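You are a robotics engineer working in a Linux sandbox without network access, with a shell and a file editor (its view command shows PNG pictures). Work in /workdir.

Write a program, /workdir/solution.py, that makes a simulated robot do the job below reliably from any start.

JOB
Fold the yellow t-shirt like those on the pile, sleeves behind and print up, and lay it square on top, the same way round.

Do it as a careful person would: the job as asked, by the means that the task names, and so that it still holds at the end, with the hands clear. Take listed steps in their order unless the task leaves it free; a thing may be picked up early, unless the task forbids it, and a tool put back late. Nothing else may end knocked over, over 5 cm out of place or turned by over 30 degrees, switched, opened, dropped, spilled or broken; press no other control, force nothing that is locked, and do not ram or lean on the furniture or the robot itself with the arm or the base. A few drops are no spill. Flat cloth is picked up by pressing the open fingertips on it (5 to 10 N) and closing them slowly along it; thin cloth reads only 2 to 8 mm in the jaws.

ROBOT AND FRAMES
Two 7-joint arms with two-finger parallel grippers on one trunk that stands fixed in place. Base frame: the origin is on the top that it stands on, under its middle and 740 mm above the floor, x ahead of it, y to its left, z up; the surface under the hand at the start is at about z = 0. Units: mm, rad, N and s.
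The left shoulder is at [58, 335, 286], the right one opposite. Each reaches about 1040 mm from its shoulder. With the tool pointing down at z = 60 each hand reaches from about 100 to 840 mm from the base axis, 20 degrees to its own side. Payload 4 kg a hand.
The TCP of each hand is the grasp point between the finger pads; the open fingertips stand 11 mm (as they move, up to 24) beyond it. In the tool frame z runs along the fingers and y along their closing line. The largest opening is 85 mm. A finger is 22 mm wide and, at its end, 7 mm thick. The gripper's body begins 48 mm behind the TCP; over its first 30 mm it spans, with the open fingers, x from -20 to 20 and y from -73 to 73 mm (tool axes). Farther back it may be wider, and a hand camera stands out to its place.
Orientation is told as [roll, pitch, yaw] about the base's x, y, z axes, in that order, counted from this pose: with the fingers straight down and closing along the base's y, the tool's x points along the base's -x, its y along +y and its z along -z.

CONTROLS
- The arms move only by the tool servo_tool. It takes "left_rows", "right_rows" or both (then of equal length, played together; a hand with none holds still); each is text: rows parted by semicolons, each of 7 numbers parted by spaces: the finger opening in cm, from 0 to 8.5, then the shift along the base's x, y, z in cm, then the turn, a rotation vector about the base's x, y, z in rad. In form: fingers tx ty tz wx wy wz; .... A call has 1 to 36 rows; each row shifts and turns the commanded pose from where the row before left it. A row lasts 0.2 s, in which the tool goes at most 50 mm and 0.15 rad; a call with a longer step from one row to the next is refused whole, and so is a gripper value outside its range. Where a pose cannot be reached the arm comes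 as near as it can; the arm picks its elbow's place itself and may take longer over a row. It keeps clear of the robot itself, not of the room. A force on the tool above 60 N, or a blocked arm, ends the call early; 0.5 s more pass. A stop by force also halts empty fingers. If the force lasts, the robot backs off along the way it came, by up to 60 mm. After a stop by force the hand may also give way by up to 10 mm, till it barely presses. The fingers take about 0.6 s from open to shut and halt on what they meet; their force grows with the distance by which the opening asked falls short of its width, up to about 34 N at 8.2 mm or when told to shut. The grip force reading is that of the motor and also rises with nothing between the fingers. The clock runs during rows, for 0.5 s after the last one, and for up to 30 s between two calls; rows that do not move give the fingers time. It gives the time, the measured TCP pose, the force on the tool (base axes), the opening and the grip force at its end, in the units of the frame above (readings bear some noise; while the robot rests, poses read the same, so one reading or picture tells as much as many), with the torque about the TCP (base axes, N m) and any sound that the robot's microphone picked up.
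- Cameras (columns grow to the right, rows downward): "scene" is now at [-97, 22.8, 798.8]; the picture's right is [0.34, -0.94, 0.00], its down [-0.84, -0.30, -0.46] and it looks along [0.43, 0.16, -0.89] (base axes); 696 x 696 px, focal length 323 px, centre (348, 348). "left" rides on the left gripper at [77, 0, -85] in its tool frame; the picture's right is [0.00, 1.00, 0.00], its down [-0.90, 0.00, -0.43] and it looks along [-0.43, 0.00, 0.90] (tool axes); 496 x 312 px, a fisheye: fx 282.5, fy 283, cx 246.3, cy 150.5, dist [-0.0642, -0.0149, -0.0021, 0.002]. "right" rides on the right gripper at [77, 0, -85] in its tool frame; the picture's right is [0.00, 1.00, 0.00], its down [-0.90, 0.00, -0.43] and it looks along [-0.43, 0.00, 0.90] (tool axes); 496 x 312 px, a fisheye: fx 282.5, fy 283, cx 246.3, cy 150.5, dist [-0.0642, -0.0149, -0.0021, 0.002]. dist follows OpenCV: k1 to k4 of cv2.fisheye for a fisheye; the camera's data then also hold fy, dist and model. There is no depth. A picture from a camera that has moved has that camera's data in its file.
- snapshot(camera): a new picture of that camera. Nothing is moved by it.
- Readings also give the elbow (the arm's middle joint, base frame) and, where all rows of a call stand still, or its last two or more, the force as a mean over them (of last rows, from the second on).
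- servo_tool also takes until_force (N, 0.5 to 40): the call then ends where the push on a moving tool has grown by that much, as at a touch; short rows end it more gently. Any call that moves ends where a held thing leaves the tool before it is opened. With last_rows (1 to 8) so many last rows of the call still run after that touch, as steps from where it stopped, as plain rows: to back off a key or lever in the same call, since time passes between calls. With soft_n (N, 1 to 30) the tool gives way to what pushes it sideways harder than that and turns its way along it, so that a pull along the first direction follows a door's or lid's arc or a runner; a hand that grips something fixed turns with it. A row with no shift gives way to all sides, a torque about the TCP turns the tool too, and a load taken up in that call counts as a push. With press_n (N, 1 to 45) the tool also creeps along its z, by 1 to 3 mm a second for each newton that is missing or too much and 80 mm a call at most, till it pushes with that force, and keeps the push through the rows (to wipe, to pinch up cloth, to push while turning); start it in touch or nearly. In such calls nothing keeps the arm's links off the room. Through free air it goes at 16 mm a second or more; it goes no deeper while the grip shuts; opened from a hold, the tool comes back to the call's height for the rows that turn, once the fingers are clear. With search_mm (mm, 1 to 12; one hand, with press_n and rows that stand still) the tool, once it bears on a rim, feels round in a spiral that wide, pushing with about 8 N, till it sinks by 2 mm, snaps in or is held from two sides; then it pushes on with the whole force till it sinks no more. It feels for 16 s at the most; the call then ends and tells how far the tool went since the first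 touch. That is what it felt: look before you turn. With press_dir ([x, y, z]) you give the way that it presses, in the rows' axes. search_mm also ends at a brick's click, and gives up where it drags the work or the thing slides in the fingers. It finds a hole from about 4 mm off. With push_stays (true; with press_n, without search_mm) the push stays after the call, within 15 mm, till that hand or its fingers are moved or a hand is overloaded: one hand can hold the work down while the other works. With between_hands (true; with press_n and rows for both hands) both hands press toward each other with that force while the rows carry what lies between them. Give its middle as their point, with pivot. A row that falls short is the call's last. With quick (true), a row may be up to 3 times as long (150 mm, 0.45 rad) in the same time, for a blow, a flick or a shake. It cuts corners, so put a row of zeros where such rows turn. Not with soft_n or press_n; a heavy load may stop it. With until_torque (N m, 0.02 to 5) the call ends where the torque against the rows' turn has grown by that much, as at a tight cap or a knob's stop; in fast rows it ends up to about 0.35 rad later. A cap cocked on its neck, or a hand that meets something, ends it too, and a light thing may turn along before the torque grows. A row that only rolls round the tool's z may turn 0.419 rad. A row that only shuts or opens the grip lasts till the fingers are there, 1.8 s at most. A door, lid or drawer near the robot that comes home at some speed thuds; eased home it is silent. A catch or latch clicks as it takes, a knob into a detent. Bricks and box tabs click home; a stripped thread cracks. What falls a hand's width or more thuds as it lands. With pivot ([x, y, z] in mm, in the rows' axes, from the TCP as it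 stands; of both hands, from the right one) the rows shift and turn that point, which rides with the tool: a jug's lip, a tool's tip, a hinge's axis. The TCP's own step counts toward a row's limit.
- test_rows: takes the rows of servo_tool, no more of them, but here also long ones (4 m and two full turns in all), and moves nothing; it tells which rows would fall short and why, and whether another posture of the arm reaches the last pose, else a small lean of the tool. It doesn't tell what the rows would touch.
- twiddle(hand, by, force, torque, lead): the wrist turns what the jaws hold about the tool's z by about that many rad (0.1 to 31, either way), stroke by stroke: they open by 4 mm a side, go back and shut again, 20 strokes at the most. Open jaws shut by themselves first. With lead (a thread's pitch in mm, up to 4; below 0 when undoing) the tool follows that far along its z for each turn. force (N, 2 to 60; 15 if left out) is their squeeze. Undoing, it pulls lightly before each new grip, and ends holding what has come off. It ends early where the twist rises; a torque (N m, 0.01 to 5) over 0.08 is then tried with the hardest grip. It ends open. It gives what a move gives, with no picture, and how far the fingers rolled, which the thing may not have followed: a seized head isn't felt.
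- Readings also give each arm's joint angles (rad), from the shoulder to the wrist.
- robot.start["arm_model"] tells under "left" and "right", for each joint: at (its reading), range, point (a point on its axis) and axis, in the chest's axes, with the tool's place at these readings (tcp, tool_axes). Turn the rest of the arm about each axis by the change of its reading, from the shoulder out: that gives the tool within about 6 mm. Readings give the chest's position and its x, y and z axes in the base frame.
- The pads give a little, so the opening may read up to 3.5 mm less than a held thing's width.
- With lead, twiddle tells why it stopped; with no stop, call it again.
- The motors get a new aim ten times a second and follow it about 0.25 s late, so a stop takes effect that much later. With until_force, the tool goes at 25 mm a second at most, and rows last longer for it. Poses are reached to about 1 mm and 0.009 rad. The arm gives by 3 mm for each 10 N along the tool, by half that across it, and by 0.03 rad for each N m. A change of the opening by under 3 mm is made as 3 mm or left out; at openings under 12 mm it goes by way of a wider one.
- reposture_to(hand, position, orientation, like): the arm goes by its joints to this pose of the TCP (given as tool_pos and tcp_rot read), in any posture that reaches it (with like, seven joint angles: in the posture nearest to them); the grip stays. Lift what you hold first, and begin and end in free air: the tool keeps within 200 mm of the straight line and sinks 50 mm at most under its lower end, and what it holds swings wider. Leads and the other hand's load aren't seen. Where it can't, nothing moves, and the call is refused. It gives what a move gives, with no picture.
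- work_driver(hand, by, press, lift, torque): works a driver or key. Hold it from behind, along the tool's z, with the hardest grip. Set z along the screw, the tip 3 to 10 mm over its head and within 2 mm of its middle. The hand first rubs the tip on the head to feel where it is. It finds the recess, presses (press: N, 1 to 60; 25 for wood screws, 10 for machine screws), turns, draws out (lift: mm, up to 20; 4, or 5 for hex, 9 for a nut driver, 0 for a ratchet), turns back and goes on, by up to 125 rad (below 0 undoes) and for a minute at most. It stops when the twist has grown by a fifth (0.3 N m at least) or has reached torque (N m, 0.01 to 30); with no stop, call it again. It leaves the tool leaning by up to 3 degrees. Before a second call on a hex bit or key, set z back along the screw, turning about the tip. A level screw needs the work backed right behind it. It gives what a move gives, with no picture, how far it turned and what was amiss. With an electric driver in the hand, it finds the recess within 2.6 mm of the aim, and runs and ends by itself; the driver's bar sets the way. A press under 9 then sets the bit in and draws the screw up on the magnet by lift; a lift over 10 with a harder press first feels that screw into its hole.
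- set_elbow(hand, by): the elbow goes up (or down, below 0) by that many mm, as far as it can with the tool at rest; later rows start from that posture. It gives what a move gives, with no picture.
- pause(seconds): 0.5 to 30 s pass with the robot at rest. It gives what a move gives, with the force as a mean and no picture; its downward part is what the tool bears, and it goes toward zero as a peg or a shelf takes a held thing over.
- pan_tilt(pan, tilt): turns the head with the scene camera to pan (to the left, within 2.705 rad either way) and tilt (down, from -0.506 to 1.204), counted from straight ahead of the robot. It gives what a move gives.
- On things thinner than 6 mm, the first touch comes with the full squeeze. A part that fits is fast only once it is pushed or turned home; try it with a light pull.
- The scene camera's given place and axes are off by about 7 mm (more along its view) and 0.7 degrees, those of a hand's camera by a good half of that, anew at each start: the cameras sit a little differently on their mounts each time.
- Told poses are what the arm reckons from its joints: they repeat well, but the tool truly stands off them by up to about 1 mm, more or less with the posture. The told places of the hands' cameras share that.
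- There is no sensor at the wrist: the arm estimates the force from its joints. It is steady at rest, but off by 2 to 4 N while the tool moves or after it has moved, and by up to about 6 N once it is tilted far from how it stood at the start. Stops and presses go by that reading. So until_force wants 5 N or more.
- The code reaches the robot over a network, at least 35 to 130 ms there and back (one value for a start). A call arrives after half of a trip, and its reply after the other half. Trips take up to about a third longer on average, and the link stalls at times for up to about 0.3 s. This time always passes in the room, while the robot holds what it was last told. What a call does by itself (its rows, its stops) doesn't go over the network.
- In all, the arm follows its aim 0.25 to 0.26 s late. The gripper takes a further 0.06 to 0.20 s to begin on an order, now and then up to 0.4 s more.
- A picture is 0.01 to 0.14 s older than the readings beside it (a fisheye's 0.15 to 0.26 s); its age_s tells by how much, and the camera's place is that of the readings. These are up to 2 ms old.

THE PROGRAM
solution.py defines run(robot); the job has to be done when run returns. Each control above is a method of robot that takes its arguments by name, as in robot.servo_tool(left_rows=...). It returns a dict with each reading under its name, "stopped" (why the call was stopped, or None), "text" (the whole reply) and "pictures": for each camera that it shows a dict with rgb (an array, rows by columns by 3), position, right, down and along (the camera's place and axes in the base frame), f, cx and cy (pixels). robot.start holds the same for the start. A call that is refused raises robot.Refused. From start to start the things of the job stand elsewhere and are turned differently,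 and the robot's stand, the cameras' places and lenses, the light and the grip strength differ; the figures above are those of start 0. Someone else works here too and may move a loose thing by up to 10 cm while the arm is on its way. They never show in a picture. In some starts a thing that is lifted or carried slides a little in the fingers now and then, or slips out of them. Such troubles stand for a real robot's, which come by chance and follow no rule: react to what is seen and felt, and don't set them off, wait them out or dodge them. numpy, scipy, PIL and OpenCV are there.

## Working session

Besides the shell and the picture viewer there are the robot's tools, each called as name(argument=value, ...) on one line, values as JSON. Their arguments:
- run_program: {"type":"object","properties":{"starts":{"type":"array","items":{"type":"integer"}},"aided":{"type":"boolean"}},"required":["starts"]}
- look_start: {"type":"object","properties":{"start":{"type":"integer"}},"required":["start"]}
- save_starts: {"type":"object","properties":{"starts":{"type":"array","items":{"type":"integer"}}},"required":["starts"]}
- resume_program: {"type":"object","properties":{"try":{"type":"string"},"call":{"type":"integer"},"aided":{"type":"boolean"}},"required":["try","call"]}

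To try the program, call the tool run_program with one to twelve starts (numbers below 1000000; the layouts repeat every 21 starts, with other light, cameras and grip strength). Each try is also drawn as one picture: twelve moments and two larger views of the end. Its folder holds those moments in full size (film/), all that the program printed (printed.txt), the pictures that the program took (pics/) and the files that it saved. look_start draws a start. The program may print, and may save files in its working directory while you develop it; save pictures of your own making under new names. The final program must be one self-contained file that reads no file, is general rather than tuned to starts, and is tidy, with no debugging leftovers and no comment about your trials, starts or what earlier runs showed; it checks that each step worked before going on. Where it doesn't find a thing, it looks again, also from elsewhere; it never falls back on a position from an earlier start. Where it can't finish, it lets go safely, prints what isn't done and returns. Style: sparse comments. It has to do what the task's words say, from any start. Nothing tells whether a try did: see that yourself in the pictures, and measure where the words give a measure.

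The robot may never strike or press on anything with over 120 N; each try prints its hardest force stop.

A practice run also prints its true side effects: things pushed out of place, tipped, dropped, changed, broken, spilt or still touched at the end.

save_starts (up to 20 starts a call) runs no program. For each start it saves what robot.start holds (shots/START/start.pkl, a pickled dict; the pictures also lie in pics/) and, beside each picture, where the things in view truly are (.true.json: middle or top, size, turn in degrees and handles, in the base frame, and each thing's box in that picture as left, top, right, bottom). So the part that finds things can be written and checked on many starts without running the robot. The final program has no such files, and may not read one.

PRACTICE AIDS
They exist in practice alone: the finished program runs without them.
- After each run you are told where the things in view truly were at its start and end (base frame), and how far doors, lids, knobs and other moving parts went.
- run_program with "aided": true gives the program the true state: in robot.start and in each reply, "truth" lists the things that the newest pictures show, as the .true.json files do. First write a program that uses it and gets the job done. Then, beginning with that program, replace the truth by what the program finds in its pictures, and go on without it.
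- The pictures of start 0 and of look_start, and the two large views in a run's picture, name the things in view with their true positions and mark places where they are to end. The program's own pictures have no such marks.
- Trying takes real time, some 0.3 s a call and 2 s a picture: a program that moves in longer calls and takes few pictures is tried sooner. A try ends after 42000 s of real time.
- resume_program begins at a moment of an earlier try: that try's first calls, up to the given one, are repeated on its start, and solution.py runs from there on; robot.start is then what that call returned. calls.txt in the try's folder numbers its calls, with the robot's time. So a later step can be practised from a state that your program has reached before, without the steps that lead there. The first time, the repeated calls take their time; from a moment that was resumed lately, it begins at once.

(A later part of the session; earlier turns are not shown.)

```bash
cd /workdir && cat src/e_job.py
```

```text
# ---------------------------------------------------------------- the job

class Job:
    def __init__(self, robot):
        self.arms = Arms(robot)
        self.scenes = [self.arms.picture("scene", robot.start)]
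        self.scene_shift = np.zeros(3)
        self.room = Room(self.scenes)
        self.arms.settle_in(self.room)
        self.layout = self.spot_cost = self.planned_for = None
        self.random = np.random.default_rng(0)
        self.round = self.hem_tries = self.take_off_tries = self.short = 0
        self.fair_cost = np.inf
        self.let_go_at = []

    # ------------------------------------------------------------ looking

    def scene(self):
        picture = self.arms.picture("scene")
        return dict(picture, position=picture["position"] + self.scene_shift)

    def viewpoints(self, points, lacking, need, height, taken):
        """Hand poses that show the most of these points, best first."""
        options = []
        aim = points.mean(0)
        for hand in HANDS:
            x, y, turn, lean = grid(np.arange(-280, 281, 70), np.arange(-280, 281, 70),
                                    np.arange(-1.2, 1.3, 0.6), np.arange(-0.25, 1, 0.25)).T
            tips = aim + np.c_[x, y]
            out = azimuth(hand, tips)
            poses = np.c_[lifted(tips, height - 115), out + turn, way(out) * lean[:, None], np.full(len(x), 85)]
            balls = arm_balls(hand, poses)
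            waiting = arm_balls(OTHER[hand], self.arms.home[OTHER[hand]])
            cost = self.room.pose_cost(hand, poses, balls) + clash_cost(balls, waiting, BALL_RADII + 25)
            poses, cost = poses[cost < 3], cost[cost < 3]
            axes, mount = np.stack(tool_axes(poses), 1)[:, None], self.arms.mount[hand]
            camera = dict(mount, **{name: mount[name] @ axes for name in ("right", "down", "along")},
                          position=poses[:, None, :3] + mount["position"] @ axes)
            spots = lifted(points, 10)
            shown = sharpness(camera, spots) * in_sight(camera, *project(camera, spots))
            gain = ((shown > need * 1.1) + 0.4 * np.minimum(shown / need, 1.6)) @ lacking / lacking.sum()
            score = gain - 0.04 * cost - 0.05 * np.abs(poses[:, 3] - azimuth(hand, poses))
            for earlier_hand, earlier in taken:
                score -= 0.25 / len(taken) * (np.minimum(np.abs(poses[:, 3] - earlier[3]), 1)
                                              if earlier_hand == hand else 1.2)
                score -= (earlier_hand == hand) * (norm(poses[:, :2] - earlier[:2]) < 50)
            options += [(score[i], hand, poses[i]) for i in np.argsort(-score)[:3]]
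        return [option[1:] for option in sorted(options, key=lambda option: -option[0])]

    def survey(self, wanted, z, height, most=5):
        """A top view in which the hands' cameras show the places that wanted(view) asks for."""
        view = TopView(self.room.low, self.room.high, z, 1.25)
        view.behind_pile = np.zeros(view.quality.shape, bool)

        def add(camera, weight):
            fresh = view.add(camera, weight)
            if self.room.pile is not None:
                foot, eye = self.room.pile_outline(9), camera["position"]
                top = eye[:2] + (foot - eye[:2]) * (eye[2] - z) / (eye[2] - self.room.pile_top)
                view.behind_pile[fresh] = view.hull([*foot, *top])[fresh]

        self.arms.go_home()
        add(self.scene(), 0.2)
        need, taken = 170 / height, []
        while len(taken) < most:
            points = wanted(view)
            points = points[::1 + len(points) // 250]
            quality = view.read(view.quality, points)
            lacking = (quality < need * 0.9) + 3 * (quality < 0.01)
            if lacking.mean() < 0.04:
                break
            for hand, goal in self.viewpoints(points[lacking > 0], lacking[lacking > 0], need, height, taken):
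                if taken and taken[-1][0] != hand:
                    self.arms.go_home()
                if not self.arms.move({hand: goal}, 20):
                    break
            else:
                break
            taken.append((hand, goal))
            add(self.arms.picture(hand), 1)
        self.arms.go_home()
        return view

    def table_points(self, view):
        points = view.xy[::32, ::32].reshape(-1, 2)
        return points[self.room.beyond_edge(points).max(-1) < 0]

    def shirt_mask(self, view):
        cloth = view.garments() & ~view.behind_pile
        cloth = cv2.morphologyEx(cloth.astype(np.uint8), cv2.MORPH_OPEN, disc(4 / view.step))
        parts = pieces(cloth & (self.room.beyond_edge(view.xy).max(-1) < 60), 5000 / view.step ** 2)
        return ndimage.binary_fill_holes(parts[0]) if parts else None

    def see_shirt(self, height, z=4.0):
        def wanted(view):
            mask = self.shirt_mask(view)
            if mask is None:
                return self.table_points(view)
            points = view.xy[::14, ::14][(view.grown(mask, 20) & ~view.behind_pile)[::14, ::14]]
            posts = np.array([MAST[0, :2], *(shoulder[:2] for shoulder in SHOULDER.values())])
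            return points[norm(points[:, None] - posts).min(1) > 72]

        view = self.survey(wanted, z, height, 4)
        mask = self.shirt_mask(view)
        if mask is None:
            raise Setback("the shirt is not in sight")
        return Cloth(view, mask)

    def see_pile(self):
        """Finds the pile, or finds it anew in case it was moved."""
        known = self.room.pile

        def packs(view):
            return [pack for pack in find_packs(view) if pack[0] > 0.3
                    and (known is None or norm(pack[1].origin - known.origin) < 160)]

        def wanted(view):
            frame = next((pack[1] for pack in packs(view)), known)
            if frame is None:
                yellow = view.grown(view.yellow(), 40)[::16, ::16]
                return np.vstack([view.xy[::16, ::16][yellow], self.table_points(view)[::3]])
            return frame.world(grid(np.arange(-105, 106, 30), np.arange(-90, 161, 25)))

        view = self.survey(wanted, 2 * PACK_HEIGHT, 370, 3 if known else 6)
        found = packs(view)
        if found:
            self.room.note_pile(found[0][1], 2 * PACK_HEIGHT)
        return view if found else None

    def watch_pile(self):
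        """Looks closely at the pile unless the scene camera shows it where it was."""
        place = self.room.pile.origin
        view = TopView(place - 260, place + 260, self.room.pile_top, 2)
        view.add(self.scene())
        if not any(norm(frame.origin - place) < 14 for _, frame, _ in find_packs(view)):
            self.see_pile()

    def take_bearings(self):
        """Finds the pile, and charts the room again with the scene camera set right by the hands' cameras."""
        close = self.see_pile() or self.see_pile()
        if close is None:
            raise Stuck("no pile of folded shirts is in sight")
        self.scenes.append(self.scene())
        far = TopView(self.room.low, self.room.high, close.z, close.step)
        for picture in self.scenes:
            far.add(picture)
        weight = ((close.quality > 0.2) & (far.quality > 0))[::2, ::2].astype(np.float32)
        near_yellow, far_yellow = (view.yellow()[::2, ::2].astype(np.float32) * 2 - 1 for view in (close, far))
        fits = cv2.matchTemplate(far_yellow * (far.quality > 0)[::2, ::2], (near_yellow * weight)[16:-16, 16:-16], cv2.TM_CCORR)
        self.scene_shift[:2] = (16 - np.array(cv2.minMaxLoc(fits)[3])) * 2 * close.step
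        room = Room([dict(picture, position=picture["position"] + self.scene_shift) for picture in self.scenes])
        room.note_pile(self.room.pile, self.room.pile_top)
        self.room = room
        self.arms.settle_in(room)

    # ------------------------------------------------------------ spreading

    def act(self, groups, good=12.0, pace=1.0):
        """Carries out the best errand of the first group that has one within reach."""
        self.arms.go_home()
        for errands in groups:
            plan = choose_plan(self.arms, errands, good)
            if plan:
                self.let_go_at = [route[-5][:2] for _, route in plan.errand.values()]
                return carry_out(self.arms, plan.paths, pace)
        raise Setback("the hands cannot get at the shirt")

    def lay_options(self, grips, length, future, sides=None):
        """Ways to lift the cloth by these grips and draw it out, as (cost, grips by hand, sides, spot)."""
        options = []
        half = norm(grips[0].at - grips[-1].at) / 2
        for hands in itertools.permutations(HANDS, len(grips)):
            held = dict(zip(hands, grips))
            pick = (self.layout.pair_cost(held["left"].at, held["right"].at) if len(grips) == 2
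                    else self.layout.hand_cost(hands[0], grips[0].at))
            for signs in [sides] if sides else [(1, -1), (-1, 1)][:len(grips)]:
                placed = dict(zip(hands, signs))
                cost = pick + future + self.layout.lay_cost(placed, half, length)
                options += [(cost[i], held, placed, self.layout.spots[i]) for i in self.layout.best_spots(cost, 3)]
        return sorted(options, key=lambda option: option[0])[:6]

    @staticmethod
    def hauls(centre, options, length):
        for cost, held, sides, spot in options:
            if cost < 150:
                bar = np.mean([grip.at for grip in held.values()], 0)
                yield cost, haul_errand(held, sides, (bar + centre) / 2, spot, length)

    def both_ways(self, a, b):
        """Cost for places that are to be pinched next, with either hand at either of them."""
        ways = self.layout.either_way([a], [b])
        return self.layout.pinch_cost(a, b) + ways.min(0) + 0.6 * np.minimum(ways.max(0), 15)

    def tosses(self, cloth):
        """Groups of errands that open the shirt up by two of its corners, or else by one."""
        layout, f, rim = self.layout, self.layout.spots, cloth.rim
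        grips = {i: Grip(rim[i], cloth.out[i], 26) for i in cloth.corners}
        merit = {i: cloth.slimness(i, 120) - 0.002 * layout.pinch_cost(grip.at)
                 + self.random.normal() * 0.02 * max(self.round - 3, 0) for i, grip in grips.items()}
        old = {i: any(norm(rim[i] - place) < 70 for place in self.let_go_at) for i in grips}
        tip = {i: merit[i] + cloth.slimness(i, 60) for i in grips}
        pairs = [(norm(rim[a] - rim[b]) / 125 + tip[a] + tip[b] - 4 * (old[a] and old[b]), a, b)
                 for a, b in itertools.combinations(grips, 2) if norm(rim[a] - rim[b]) > 310]
        for _, a, b in sorted(pairs, reverse=True)[:3]:
            half = norm(rim[a] - rim[b]) / 2
            future = (layout.cloth_cost(f, [(half, -25), (165, 320), (-165, 320), (-half, -25)])
                      + self.both_ways(f(-140, 285), f(140, 285)))
            yield self.hauls(cloth.centre, self.lay_options([grips[a], grips[b]], 340, future), 340)
        for i in sorted(grips, key=lambda i: 0.5 * old[i] - merit[i] - norm(rim[i] - cloth.centre) / 600)[:5]:
            yield self.hauls(cloth.centre, self.lay_options([grips[i]], 450, self.trailing_cost()), 450)
        if self.room.pile_gap(rim).min() < 30:
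            yield from self.take_offs(self.room.pile)

    def trailing_cost(self):
        """Of a shirt that one hand has drawn out at each spot."""
        layout, f = self.layout, self.layout.spots
        return (layout.cloth_cost(f, [(35, -30), (115, 260), (70, 450), (-70, 450), (-115, 260), (-35, -30)])
                + layout.pinch_cost(f(0, -10), f(0, 430))
                + sum(layout.either_way([f(0, 0)], [f(u, 410)]).min(0) for u in (-50, 50)))

    def take_offs(self, place):
        """Groups of errands that take a shirt lying in this frame from the pile back to the table."""
        spots = [(55, 80), (-55, 80), (0, 40), (55, -20), (-55, -20)]
        for u, v in np.roll(spots, -self.take_off_tries, 0):
            grip = Grip(place(u, v), place.v, 0, self.room.pile_top, 0.3)
            yield self.hauls(self.room.pile(0, 36), self.lay_options([grip], 450, self.trailing_cost()), 450)

    def hem_lays(self, cloth, hem, width):
        """Groups of errands that lay the shirt flat and face down for folding, or else let the hands change sides."""
        layout, f = self.layout, self.layout.spots
        grips = [Grip(hem(u, cloth.reach(hem, u=u, side=-1)), -hem.v, 26, strictness=4)
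                 for u in np.array([1, -1]) * (width / 2 - HEM_HOLD)]
        half = norm(grips[0].at - grips[1].at) / 2
        again = self.both_ways(f(-half, 0), f(half, 0))
        future = self.spot_cost - self.spot_cost.min() + 0.3 * again
        options = self.lay_options(grips, HEM_HANG, future, (-1, 1) if cloth.face_up else (1, -1))
        self.hem_tries += 1
        if options[0][0] < 1.3 * (future + layout.hem_lay_cost()).min() + 12 * self.hem_tries:
            yield self.hauls(cloth.centre, options, HEM_HANG)
        future = layout.cloth_cost(f, OUTLINE - (0, 20)) + 2 * again
        yield self.hauls(cloth.centre, self.lay_options(grips, HEM_HANG, future), HEM_HANG)

    def spread(self, cloth):
        """The shirt's frame if it is ready for folding; else takes a step toward that."""
        hem = cloth.hem()
        frame = hem and cloth.flat_frame(hem[0])
        if frame and not cloth.face_up:
            if self.rehearse(cloth, frame, self.fair_cost) < self.fair_cost:
                self.hem_tries = 0
                return frame
            self.spot_cost = self.spot_cost + 12 * self.layout.near(Frame(frame(0, 20), frame.angle), 50)
            self.fair_cost += 8
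        if hem and (frame or self.hem_tries < 3):
            return self.act(itertools.chain(self.hem_lays(cloth, *hem), self.tosses(cloth)))
        self.hem_tries = 0
        return self.act(self.tosses(cloth))

    # ------------------------------------------------------------ folding

    def folds(self, moves, z):
        """Errands that take each (grip, end) over with one hand."""
        errands = []
        for hands in itertools.permutations(HANDS):
            errand = {hand: (grip, fold_route(grip, end, z)) for hand, (grip, end) in zip(hands, moves)}
            errands.append((self.layout.pair_cost(errand["left"][0].at, errand["right"][0].at), errand))
        return sorted(errands, key=lambda errand: errand[0])

    def side_folds(self, cloth, frame, side):
        moves = []
        for v, line in ((cloth.reach(frame, u=side * 135, side=-1) + 20, HEM_LINE), (305, SLEEVE_LINE)):
            grip = Grip(frame(cloth.reach(frame, v=v, side=side), v), frame.u * side, strictness=4)
            moves.append((grip, frame(2 * side * line - frame.local(grip.at)[0], v)))
        return self.folds(moves, 10)

    def half_folds(self, cloth, frame):
        across = [cloth.reach(frame, v=45, side=side) - side * 12 for side in (-1, 1)]
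        hem = np.array([cloth.reach(frame, u=u - np.sign(u) * 8, side=-1) for u in across])
        return self.folds([(Grip(frame(u, v), -frame.v, strictness=8), frame(u, HEM_GOAL + hem.mean() - v))
                           for u, v in zip(across, hem)], 16)

    def stackings(self, packet, frame):
        """Errands that take the packet by its fold, turn it over and draw it onto the pile."""
        pile, top = self.room.pile, self.room.pile_top
        low, high = np.median(packet.sides(frame, (265, 285, 305)), 1)
        errands = []
        for worse, inset, drag, stroke in ((0, 20, 5, 26), (3, 14, -14, 14), (3, 28, -14, 14)):
            across = low + inset, high - inset
            fold = [packet.reach(frame, u=u, side=-1) for u in across]
            grips = [Grip(frame(u, v), -frame.v, strictness=10) for u, v in zip(across, fold)]
            half, length = (high - low) / 2 - inset, LENGTH - np.mean(fold) - 2
            target = Frame(pile(0, PACK_HOLD + self.short + (LENGTH - HALF_FOLD - length) / 2),
                           pile.angle + np.clip((fold[1] - fold[0]) / (2 * half), -0.08, 0.08))
            for hands in itertools.permutations(HANDS):
                held, sides = dict(zip(hands, grips)), dict(zip(hands, (1, -1)))
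                cost = (self.layout.pair_cost(held["left"].at, held["right"].at)
                        + self.layout.pair_cost(*(target(sides[hand] * half, 0) for hand in HANDS)))
                errands.append((worse + cost, haul_errand(held, sides, frame((low + high) / 2, 390), target, length,
                                                          (top * (self.short == 0), top), drag, stroke, 5)))
        errands.sort(key=lambda errand: errand[0])
        return [errand for errand in errands if errand[0] < errands[0][0] + 15]

    def drawings(self, start):
        """Errands that draw a packet, laid short with its fold here, to its place by one hand."""
        pile = self.room.pile
        grip = Grip(start - pile.v * 26, -pile.v, z=self.room.pile_top, strictness=10)
        route = draw_route(grip, pile(0, pile.local(grip.at)[1] - self.short))
        return sorted(((self.layout.hand_cost(hand, grip.at), {hand: (grip, route)}) for hand in HANDS),
                      key=lambda errand: errand[0])

    def rehearse(self, cloth, frame, limit):
        """The cost of all that is to follow with the shirt lying here; endless if it is over the limit."""
        def strip(low):
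            corners = [(-HEM_LINE - 3, low), (HEM_LINE + 3, low), (SLEEVE_LINE + 3, 420), (-SLEEVE_LINE - 3, 420)]
            return Cloth(cloth.view, cloth.view.polygon(frame.world(corners)))

        cost = self.layout.place_cost(frame)
        for errands in (self.half_folds(strip(0), frame), self.stackings(strip(HALF_FOLD), frame),
                        self.side_folds(cloth, frame, -1), self.side_folds(cloth, frame, 1)):
            plan = choose_plan(self.arms, errands, 7, min(limit - cost, 150))
            if plan is None:
                return np.inf
            cost += plan.cost
        return cost

    def choose_spots(self):
        """Rehearses the folding at the likeliest spots, and notes what it costs at each."""
        self.arms.go_home()
        self.planned_for, self.layout = self.room.pile, Layout(self.room)
        layout, view = self.layout, TopView(self.room.low, self.room.high, 0, 1.25)
        frames, laying = Frame(layout.spots(0, -20), layout.spots.angle), layout.hem_lay_cost()
        for self.short in layout.shortfalls():
            rough = laying + layout.place_cost(frames) + layout.folding_cost(frames, self.short)
            self.spot_cost = np.full(len(rough), np.inf)
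            for tried, i in enumerate(layout.best_spots(rough, 12, 90)):
                if tried < 5 or self.spot_cost.min() < np.inf:
                    shirt = Cloth(view, view.polygon(frames[i].world(OUTLINE)))
                    self.spot_cost[i] = self.rehearse(shirt, frames[i], self.spot_cost.min() + 15)
            self.fair_cost = 1.2 * self.spot_cost.min() + 18
            if self.fair_cost < np.inf:
                return
        raise Stuck("there is no room to fold it within reach of the pile")

    @staticmethod
    def check_crease(cloth, frame, side):
        heights = np.arange(40, 390, 40)
        misses = side * cloth.sides(frame, heights)[int(side > 0)] - np.interp(heights, (20, 305), (HEM_LINE, SLEEVE_LINE))
        if np.sort(np.abs(misses))[-2] > 17:
            raise Setback("a side did not fold straight")

    def fold(self, cloth, frame):
        """Folds the sides and then the lower half onto the back; returns the packet and its frame."""
        self.act([self.side_folds(cloth, frame, -1)])
        cloth = self.see_shirt(450)
        frame, _ = cloth.fit(frame, outline_marks(SLEEVE_LINE, HALF_WIDTH))
        self.check_crease(cloth, frame, -1)
        self.act([self.side_folds(cloth, frame, 1)])
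        cloth = self.see_shirt(450)
        frame = cloth.strip_frame(frame)
        self.check_crease(cloth, frame, 1)
        self.act([self.half_folds(cloth, frame)], 5)
        packet = self.see_shirt(400, 10)
        if np.abs(packet.ends(frame)[0] - HALF_FOLD).max() > 26:
            raise Setback("the lower half did not fold straight")
        return packet, frame

    # ------------------------------------------------------------ stacking

    def faults(self, before):
        """The frame of the shirt on the pile, and by what share of the allowance it misses being neat."""
        pile = self.room.pile
        around = pile.world(grid(np.arange(-120, 121, 30), np.arange(-100, 171, 30)))
        view = self.survey(lambda _: around, self.room.pile_top + 20, 380, 3)
        own = next((pack[1] for pack in find_packs(view) if norm(pack[1].origin - pile.origin) < 120), None)
        if own is None:
            return pile, np.inf
        rim = Cloth(view, view.footprint(own.origin)).rim
        uv = own.local(rim[before.read(before.distance(before.footprint(pile.origin)), rim) > 6])
        sticking_out = (np.abs(uv - (0, 30)) - (PACK_HALF_WIDTH, 114)).max(initial=0)
        overhang, shift = self.room.pile_gap(rim).max(), np.abs(pile.local(own.origin) - (0, 6)).max()
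        return own, max(sticking_out / 16, overhang / 22, shift / 28, abs(wrap(own.angle - pile.angle)) / 0.15)

    def stack(self, packet, frame):
        """Lays the packet on the pile; returns its frame there and how far it is from neat."""
        before = self.see_pile()
        if before is None:
            raise Setback("the pile is not in sight")
        self.act([self.stackings(packet, frame)], 5, 0.55)
        if self.short:
            self.act([self.drawings(np.mean(self.let_go_at, 0))], 5, 0.4)
        return self.faults(before)

    def step(self):
        """Looks at the shirt and takes the job on from how it lies; returns whether it is done."""
        self.watch_pile()
        if self.planned_for is None or norm(self.planned_for.origin - self.room.pile.origin) > 35:
            self.choose_spots()
        try:
            cloth = self.see_shirt(420)
        except Setback:
            self.take_off_tries += 1
            if self.take_off_tries > 8:
                raise Stuck("the shirt is not in sight") from None
            return self.act(self.take_offs(self.room.pile))
        self.take_off_tries = 0
        frame = self.spread(cloth)
        if frame is None:
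            return False
        place, fault = self.stack(*self.fold(cloth, frame))
        if fault < 1:
            return True
        if self.round > ROUNDS - 8:
            raise Stuck("it lies on the pile, but not neatly")
        return self.act(self.take_offs(place))

    def do(self):
        self.take_bearings()
        trouble = "the shirt would not lie flat"
        for self.round in range(ROUNDS):
            try:
                if self.step():
                    return
            except Setback as setback:
                trouble = str(setback)
                self.arms.let_go()
        raise Stuck(trouble)


ROUNDS = 45


def run(robot):
    job = None
    try:
        job = Job(robot)
        job.do()
    except (Stuck, robot.Refused) as reason:
        if job is not None:
            job.arms.let_go()
        print(f"The shirt is not folded and on the pile: {reason}")
```

```bash
cd /workdir && cat dev/spy.py dev/x5.py dev/x6.py
```

```text
# ======== dev only
import os, re, time, pickle, traceback
LOG=open('log.txt','w',buffering=1); T0=time.time(); S={'n':0,'truth':None,'k':0,'t':0}
np.set_printoptions(precision=1,suppress=True,linewidth=200)
def log(*a): print(*a,file=LOG)
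def variant(): return int(re.search(r'start(\d+)',os.getcwd()).group(1))//21
class Spy:
    def __init__(s,r): s.r=r; s.start=r.start; s.Refused=r.Refused; s.arms=None; s.note(r.start)
    def note(s,o):
        for t in o.get('truth') or []:
            if 'souvenir' in t['name']: S['truth']=t
            elif 'folded' in t['name'] and t['centre'][2]>20: S['pile']=t
    def __getattr__(s,n):
        def f(**k):
            try: o=getattr(s.r,n)(**k)
            except s.Refused as e: log('  REFUSED',n,str(e)[:200]); raise
            S['n']+=1; s.note(o)
            if n=='test_rows':
                S['text']=o['text']
                if 'fall short' in o['text']: log(f"  [{S['n']}] test:",re.sub(r'row \d+(, \d+)+','rows',o['text'])[:300].replace('\n',' / '))
            elif n=='reposture_to': log(f"  [{S['n']}] repos {k['hand']} q3 {s.arms.joints(k['hand'])[2]:.2f} -> {o[k['hand']+'_joint angles'][2]:.2f}",o['stopped'] or '')
            elif n=='servo_tool':
                S['t']=o['time']; d=''
                if s.arms:
                    s.arms.reading=o
                    for h in HANDS:
                        if h+'_rows' in k:
                            p=s.arms.pose(h); e=norm(arm_balls(h,p)[ELBOW]-o[h+'_elbow'])
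                            d+=f" {h[0]}:{p[:3].round().astype(int)} y{p[3]-azimuth(h,p):.1f} q7 {o[h+'_joint angles'][6]:.1f} l{p[4:6]} el{e:.0f} w{o[h+'_width']} F{norm(np.array(o[h+'_wrist_force'])):.0f}"
                rows=max(v.count(';')+1 for a,v in k.items() if a.endswith('_rows'))
                log(f"  [{S['n']}] t={o['time']} ({time.time()-T0:.0f}) {rows}{'q' if k.get('quick') else 'p' if k.get('press_n') else ''}"+d,('STOPPED '+str(o['stopped'])) if o['stopped'] else '')
            return o
        return f
def wrap_(owner,name,before=None,after=None):
    f=getattr(owner,name) if not isinstance(owner,dict) else owner[name]
    def g(*a,**k):
        if before: before(*a,**k)
        t=time.process_time()
        try: r=f(*a,**k)
        except (Setback,Stuck) as e:
            if not getattr(e,'told',0): log('!!',name,type(e).__name__,e); e.told=1
            raise
        S['cpu']=time.process_time()-t
        if after: after(r,*a,**k)
        return r
    if isinstance(owner,dict): owner[name]=g
    else: setattr(owner,name,g)
def keep(view,name,centre,mask=None):
    S['k']+=1; c=view.pixel(centre).astype(int); R=280
    lo=np.maximum(c-R,0); sl=np.s_[lo[1]:lo[1]+2*R,lo[0]:lo[0]+2*R]
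    S['last']=f"{S['k']:02d}_{name}"
    S['rec']=dict(rgb=view.rgb[sl],quality=view.quality[sl].astype('f2'),mask=None if mask is None else mask[sl],low=view.low+lo*view.step,step=view.step,z=view.z,truth=S['truth'],pile=S.get('pile'),call=S['n'],marks=[])
    save()
def save(): pickle.dump(S['rec'],open(S['last']+'.pkl','wb'))
def saw_shirt(c,job,*a):
    keep(c.view,'shirt',c.centre,c.mask); t=S['truth']
    log(f"SHIRT {S['last']} call {S['n']} t={S['t']} centre {c.centre} area {c.mask.sum()*c.view.step**2/1000:.0f} up {c.face_up}",*( [np.array(t[k]).astype(int).tolist() for k in('own_corners','neck')]+[t['top_z']] if t else []))
def saw_pile(v,job):
    if v is None: return log('PILE not found')
    p=job.room.pile; t=S.get('pile'); m=find_packs(v)[0]
    if job.planned_for is None: keep(v,'pile',p.origin)
    log(f"PILE {p(0,36)} {np.degrees(p.angle):.1f} match {m[0]:.2f} r {m[2]:.1f}",*([ 'off',p.local(np.array(t['centre'][:2])),round(np.degrees(wrap(np.radians(t['yaw']+90)-p.angle)),1)] if t else []))
def planned(r,arms,*a,**k):
    costs=np.minimum(S.pop('costs',[]),999).round().astype(int)
    if S.get('dry'): return S['dry'].append(('x' if r is None else f'{r.cost:.0f}')+'!'*S.pop('nos',0))
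    if r is None: return log('PLAN none',costs)
    log(f"PLAN call {S['n']} cpu {S['cpu']:.1f}",*[f"{h[0]} {g.at} -> {rt[-5][:2]} maxlean {norm(r.paths[h][:,4:6]).max():.2f}" for h,(g,rt) in r.errand.items()],'costs',r.cost.round(),costs)
    if 'rec' in S: S['rec']['marks']+=[(h,g.at,g.out,rt[-5][:2]) for h,(g,rt) in r.errand.items()]; save()
def tested(ok,arms,paths):
    if ok: return
    S['nos']=S.get('nos',0)+1; S['k2']=S.get('k2',0)+1
    if S['k2']<60: pickle.dump((paths,{h:arms.joints(h) for h in HANDS},S.get('text')),open(f"no{S['k2']:02d}.pk",'wb'))
wrap_(Arms,'in_reach',after=tested)
G=globals()
wrap_(Job,'see_shirt',after=saw_shirt); wrap_(Job,'see_pile',after=saw_pile); wrap_(G,'choose_plan',after=planned)
wrap_(G,'choose_plan',before=lambda *a,**k:S.update(costs=[]))
wrap_(Arms,'joined',after=lambda r,*a:S.setdefault('costs',[]).append(r[0]))
wrap_(Job,'take_bearings',after=lambda r,j:log('ROOM',j.room.edges,j.room.open*1,'shift',j.scene_shift,'home',*[h[:2] for h in j.arms.home.values()],f"cpu {S['cpu']:.1f}"))
wrap_(Job,'hauls',before=lambda c,o,l:log('==',{450:'t1',340:'t2'}.get(l,'hem'),'call',S['n'],'\nLAY',*[f"{x[0]:.1f}:{x[3].origin.round()}@{np.degrees(wrap(x[3].angle)):.0f}" for x in o[:3]]))
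Job.hauls=staticmethod(Job.hauls)
for n_ in('fold','side_folds','half_folds','stackings','drawings'): wrap_(Job,n_,before=lambda *a,n_=n_,**k:S.get('dry') or log('==',n_,'call',S['n']))
def rehearsed(r,job,c,f,lim):
    log('SPOT' if S.get('choosing') else '== can',f"{r:.0f}/{min(lim,999):.0f}",f.origin.round(),f"@{np.degrees(wrap(f.angle)):.0f} short {job.short} place {job.layout.place_cost(f):.0f}",*S.pop('dry')[1:],f"cpu {S['cpu']:.0f}")
wrap_(Job,'rehearse',before=lambda *a:S.update(dry=[''],nos=0),after=rehearsed)
wrap_(Job,'choose_spots',before=lambda *a:S.update(choosing=1),after=lambda *a:(S.update(choosing=0),log('CHOSEN cpu',round(S['cpu']))))
wrap_(Cloth,'fit',after=lambda r,*a:log('  fit',r[0].origin,f"{np.degrees(r[0].angle):.1f} miss {r[1].min():.0f}..{r[1].max():.0f}"))
_init=Arms.__init__
def _i(s,r): _init(s,r); r.arms=s
Arms.__init__=_i
def last_look(job):
    p=job.room.pile
    v=job.survey(lambda v:p.world(grid(np.arange(-120,121,30),np.arange(-100,171,30))),56,380,3); keep(v,'end',p(0,36))
    S['rec']['frame']=(p.origin,p.angle); save(); log('END',S['truth'])
wrap_(Job,'survey',after=lambda v,*a,**k:S.update(view=v))
def judged(r,job,before):
    p=job.room.pile; v=S['view']; keep(v,'end',p(0,36),v.footprint(p.origin)); S['rec']['frame']=(p.origin,p.angle); S['rec']['before']=before.xy[before.footprint(p.origin)][::1]; save()
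    t=S['truth']; q=S.get('pile'); d=''
    if t and q:
        f=Frame(q['centre'][:2],np.radians(q['yaw']+90)); loc=lambda k:f.local(np.array(t[k])[...,:2]).round().astype(int).tolist()
        d=f"box {loc('corners')} own {loc('own_corners')} neck {loc('neck')} top {t['top_z']}"
    log(f"== RESULT {S['last']} fault {r[1]:.2f}",p.local(r[0].origin),round(np.degrees(wrap(r[0].angle-p.angle)),1),d)
wrap_(Job,'faults',after=judged)
wrap_(Job,'take_offs',before=lambda *a:log('== O call',S['n']))
def too_long(*a):
    if time.time()-T0>LIMIT: raise Stuck('dev time limit')
LIMIT=6500
wrap_(Job,'watch_pile',before=too_long)
_run=run
def run(robot):
    try: _run(Spy(robot))
    except Exception as e: log(traceback.format_exc()); print('CRASH',repr(e)[:200])
    log('DONE t',S['t'],'real',round(time.time()-T0))

# ---- watch the stack carry (truth of the hem corners), and the foreseen elbows
_follow=Arms.follow
def hang(arms,tag):
    arms.robot.snapshot(camera='scene'); t=S['truth']
    if t:
        a,b=arms.pose('left')[:3],arms.pose('right')[:3]; m=(a+b)/2; f=Frame(m[:2],heading(perp(b[:2]-a[:2])))
        log('HANG',tag,f'bar {norm(a-b):.0f} z {m[2]:.0f}',*[np.r_[f.local(np.array(p[:2])),p[2]-m[2]].round().astype(int) for p in t['own_corners']+[t['neck']]])
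def follow(self,paths,quick=False,slack=10.,pace=1.):
    if pace<1 and S['truth'] and len(paths)==2:
        z=paths['left'][:,2]; high=np.flatnonzero(z>z.max()-9); hang(self,'shut')
        for tag,a,b in (('hang',0,high[0]+1),('over',high[0]+1,high[-1]+1),('end',high[-1]+1,len(z))):
            r=_follow(self,{h:p[a:b] for h,p in paths.items()},quick,slack,pace) if b>a else None
            if r: return r
            hang(self,tag)
        return None
    want={h:self.chains[h].course(self.joints(h),np.vstack([self.pose(h),p[:,:7]]))[0][-1] for h,p in paths.items()}
    r=_follow(self,paths,quick,slack,pace); off=max(norm(want[h]-self.reading[h+'_elbow']) for h in want)
    if off>45 and not r: log(f'  ELBOW off {off:.0f}')
    return r
Arms.follow=follow

# ---- side views of the finished pile, and whether patting flattens it
def side_views(job,tag):
    arms,pile=job.arms,job.room.pile; c=pile(0,36); done=[]; opts=[]
    for hand in HANDS:
        for a in np.arange(0,6.28,.2):
            for d in (150,200,250):
                for lean,z in ((1.2,125),(1.0,130)):
                    xy=c-way(a)*d; az=azimuth(hand,xy); p=pose(xy,z,az+wrap(a+np.pi-az),85,way(a)*lean); b=arm_balls(hand,p)
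                    opts.append((job.room.pose_cost(hand,p,b)+clash_cost(b,arms.balls(OTHER[hand]))+(lean<1.1)*.5+abs(d-200)/100,hand,a,p))
    for cost,hand,a,p in sorted(opts,key=lambda o:o[0]):
        if cost>8 or len(done)==2: break
        if any(abs(wrap(a-b))<1 for b in done): continue
        up=p.copy(); up[2]=220
        if not arms.move({hand:up},25) and not arms.move({hand:p},25):
            done.append(a); cv2.imwrite(f'side_{tag}{len(done)}.png',arms.picture(hand)['rgb'][...,::-1]); log('SIDE',tag,hand,round(np.degrees(wrap(a-pile.angle))),S['truth'] and S['truth']['top_z']); arms.move({hand:up})
        arms.go_home()
def pat(job):
    arms,pile=job.arms,job.room.pile
    hand=min(HANDS,key=lambda h:job.layout.hand_cost(h,pile(0,36)))
    for u,v in ((-45,-35),(45,-35),(45,30),(-45,30),(-45,95),(45,95)):
        xy=pile(u,v); az=azimuth(hand,xy); ps=[pose(xy,115,az+t,45,l) for t in (0,-.8,.8,-1.6,1.6) for l in LEANS[norm(LEANS)<.5]]
        ps=np.array(ps); low=ps.copy(); low[:,2]=62; cost=job.room.pose_cost(hand,low,arm_balls(hand,low))+3*norm(ps[:,4:6])+.3*abs(ps[:,3]-az)
        if cost.min()>8 or arms.move({hand:ps[cost.argmin()]},30): continue
        arms.follow({hand:low[cost.argmin()][None]},slack=20); arms.play({hand:[[4.5,0,0,0,0,0,0]]*5},press_n=12,press_dir=[0,0,-1]); arms.follow({hand:ps[cost.argmin()][None]})
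    arms.go_home(); arms.robot.snapshot(camera='scene'); log('PATTED',S['truth'])
_faults=Job.faults
def faults(job,before):
    r=_faults(job,before)
    if r[1]<1:
        log('BEFORE',S['truth']); side_views(job,'a'); pat(job); side_views(job,'b'); _faults(job,before)
    return r
Job.faults=faults

# ---- resumed experiments; the next line of dev/queue.txt is run
def resumed_job(robot,start,pile,angle,shift):
    robot.start=pickle.load(open(f'/workdir/shots/{start}/start.pkl','rb')); job=Job(robot); a=job.arms
    o=robot.pause(seconds=0.5); a.reading=o; a.opening={h:min(o[h+'_width'],85.) for h in HANDS}
    job.scene_shift[:2]=shift
    job.room=Room([dict(p,position=p['position']+job.scene_shift) for p in job.scenes])
    an=np.radians(angle); job.room.note_pile(Frame(np.array(pile)-36*way(an),an),42); job.layout=Layout(job.room); a.settle_in(job.room); job.planned_for=job.room.pile
    return job
_follow=Arms.follow
def hang(arms,tag,hands):
    im=arms.robot.snapshot(camera='scene'); t=S['truth']
    if t:
        P=np.array([arms.pose(h) for h in hands]); m=P[:,:3].mean(0); f=Frame(m[:2],heading(perp(P[1,:2]-P[0,:2])) if len(P)==2 else P[0,3]+np.pi/2)
        log('HANG',tag,f'bar {norm(P[0,:3]-P[-1,:3]):.0f} z {m[2]:.0f}',*[np.r_[f.local(np.array(p[:2])),p[2]-m[2]].round().astype(int) for p in t['own_corners']+[t['neck']]])
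    for h in hands if tag!='over' else (): cv2.imwrite(f'h_{tag}_{h[0]}.png',arms.robot.snapshot(camera=h)['pictures'][h]['rgb'][...,::-1])
def follow(self,paths,quick=False,slack=10.,pace=1.):
    if pace<1:
        z=next(iter(paths.values()))[:,2]; high=np.flatnonzero(z>z.max()-9); hang(self,'shut',list(sorted(paths)))
        for tag,a,b in (('hang',0,high[0]+1),('over',high[0]+1,high[-1]+1),('end',high[-1]+1,len(z))):
            r=_follow(self,{h:p[a:b] for h,p in paths.items()},quick,slack,pace) if b>a else None
            if r: return r
            hang(self,tag,list(sorted(paths)))
        return None
    return _follow(self,paths,quick,slack,pace)
Arms.follow=follow
def half(job,frame,tilt,inset=12,depth=28):
    cloth=job.see_shirt(450); frame=cloth.strip_frame(frame)
    across=[cloth.reach(frame,v=45,side=side)-side*inset for side in (-1,1)]
    hem=np.array([cloth.reach(frame,u=u-np.sign(u)*8,side=-1) for u in across])
    job.act([job.folds([(Grip(frame(u,v),-frame.v,depth,strictness=8,tilt=tilt),frame(u,HEM_GOAL+hem.mean()-v)) for u,v in zip(across,hem)],16)],5)
    return job.see_shirt(400,10),frame
def finish(job,errands):
    before=job.see_pile(); job.act([errands()],5,.55); job.faults(before)
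def by_collar(job,packet,frame,tilt,inset=20):
    low,high=np.median(packet.sides(frame,(350,370,390)),1); across=low+inset,high-inset
    edge=[packet.reach(frame,u=u,side=1) for u in across]; fold=np.median(packet.ends(frame)[0]); length=np.mean(edge)-fold
    grips=[Grip(frame(u,np.mean(edge)),frame.v,strictness=10,tilt=tilt) for u in across]
    def errands():
        pile=job.room.pile; target=Frame(pile(0,PACK_FOLD+length-22),pile.angle+np.pi); E=[]
        for hands in itertools.permutations(HANDS):
            held,sides=dict(zip(hands,grips)),dict(zip(hands,(-1,1)))
            E.append((job.layout.pair_cost(held['left'].at,held['right'].at),haul_errand(held,sides,frame((low+high)/2,260),target,length-2,(42,42),5,26,5)))
        return sorted(E,key=lambda e:e[0])
    finish(job,errands)
def by_one(job,packet,frame,tilt,depth=28,drag=5):
    mid=np.median(packet.sides(frame,(265,285,305)),1).mean(); fold=packet.reach(frame,u=mid,side=-1); length=LENGTH-fold-2
    grip=Grip(frame(mid,fold),-frame.v,depth,strictness=20,tilt=tilt)
    def errands():
        pile=job.room.pile; target=Frame(pile(0,PACK_HOLD+(LENGTH-HALF_FOLD-length)/2),pile.angle)
        return [(0,haul_errand({h:grip},{},frame(mid,390),target,length,(42,42),drag,26,8,wrap(target.angle-frame.angle-np.pi))) for h in HANDS]
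    finish(job,errands)
def run(robot):
    Q=open('/workdir/dev/queue.txt').read().split('\n'); open('/workdir/dev/queue.txt','w').write('\n'.join(Q[1:])); log('EXP',Q[0]); robot=Spy(robot)
    try: exec(Q[0],G,dict(robot=robot))
    except Exception as e: log(traceback.format_exc()); print('CRASH',repr(e)[:200])
    log('DONE t',S['t'],'real',round(time.time()-T0))
def j206(robot): return resumed_job(robot,17,(285.2,402.8),197,(7.5,7.5)),Frame((163.9,-197.9),np.radians(58.1))
```

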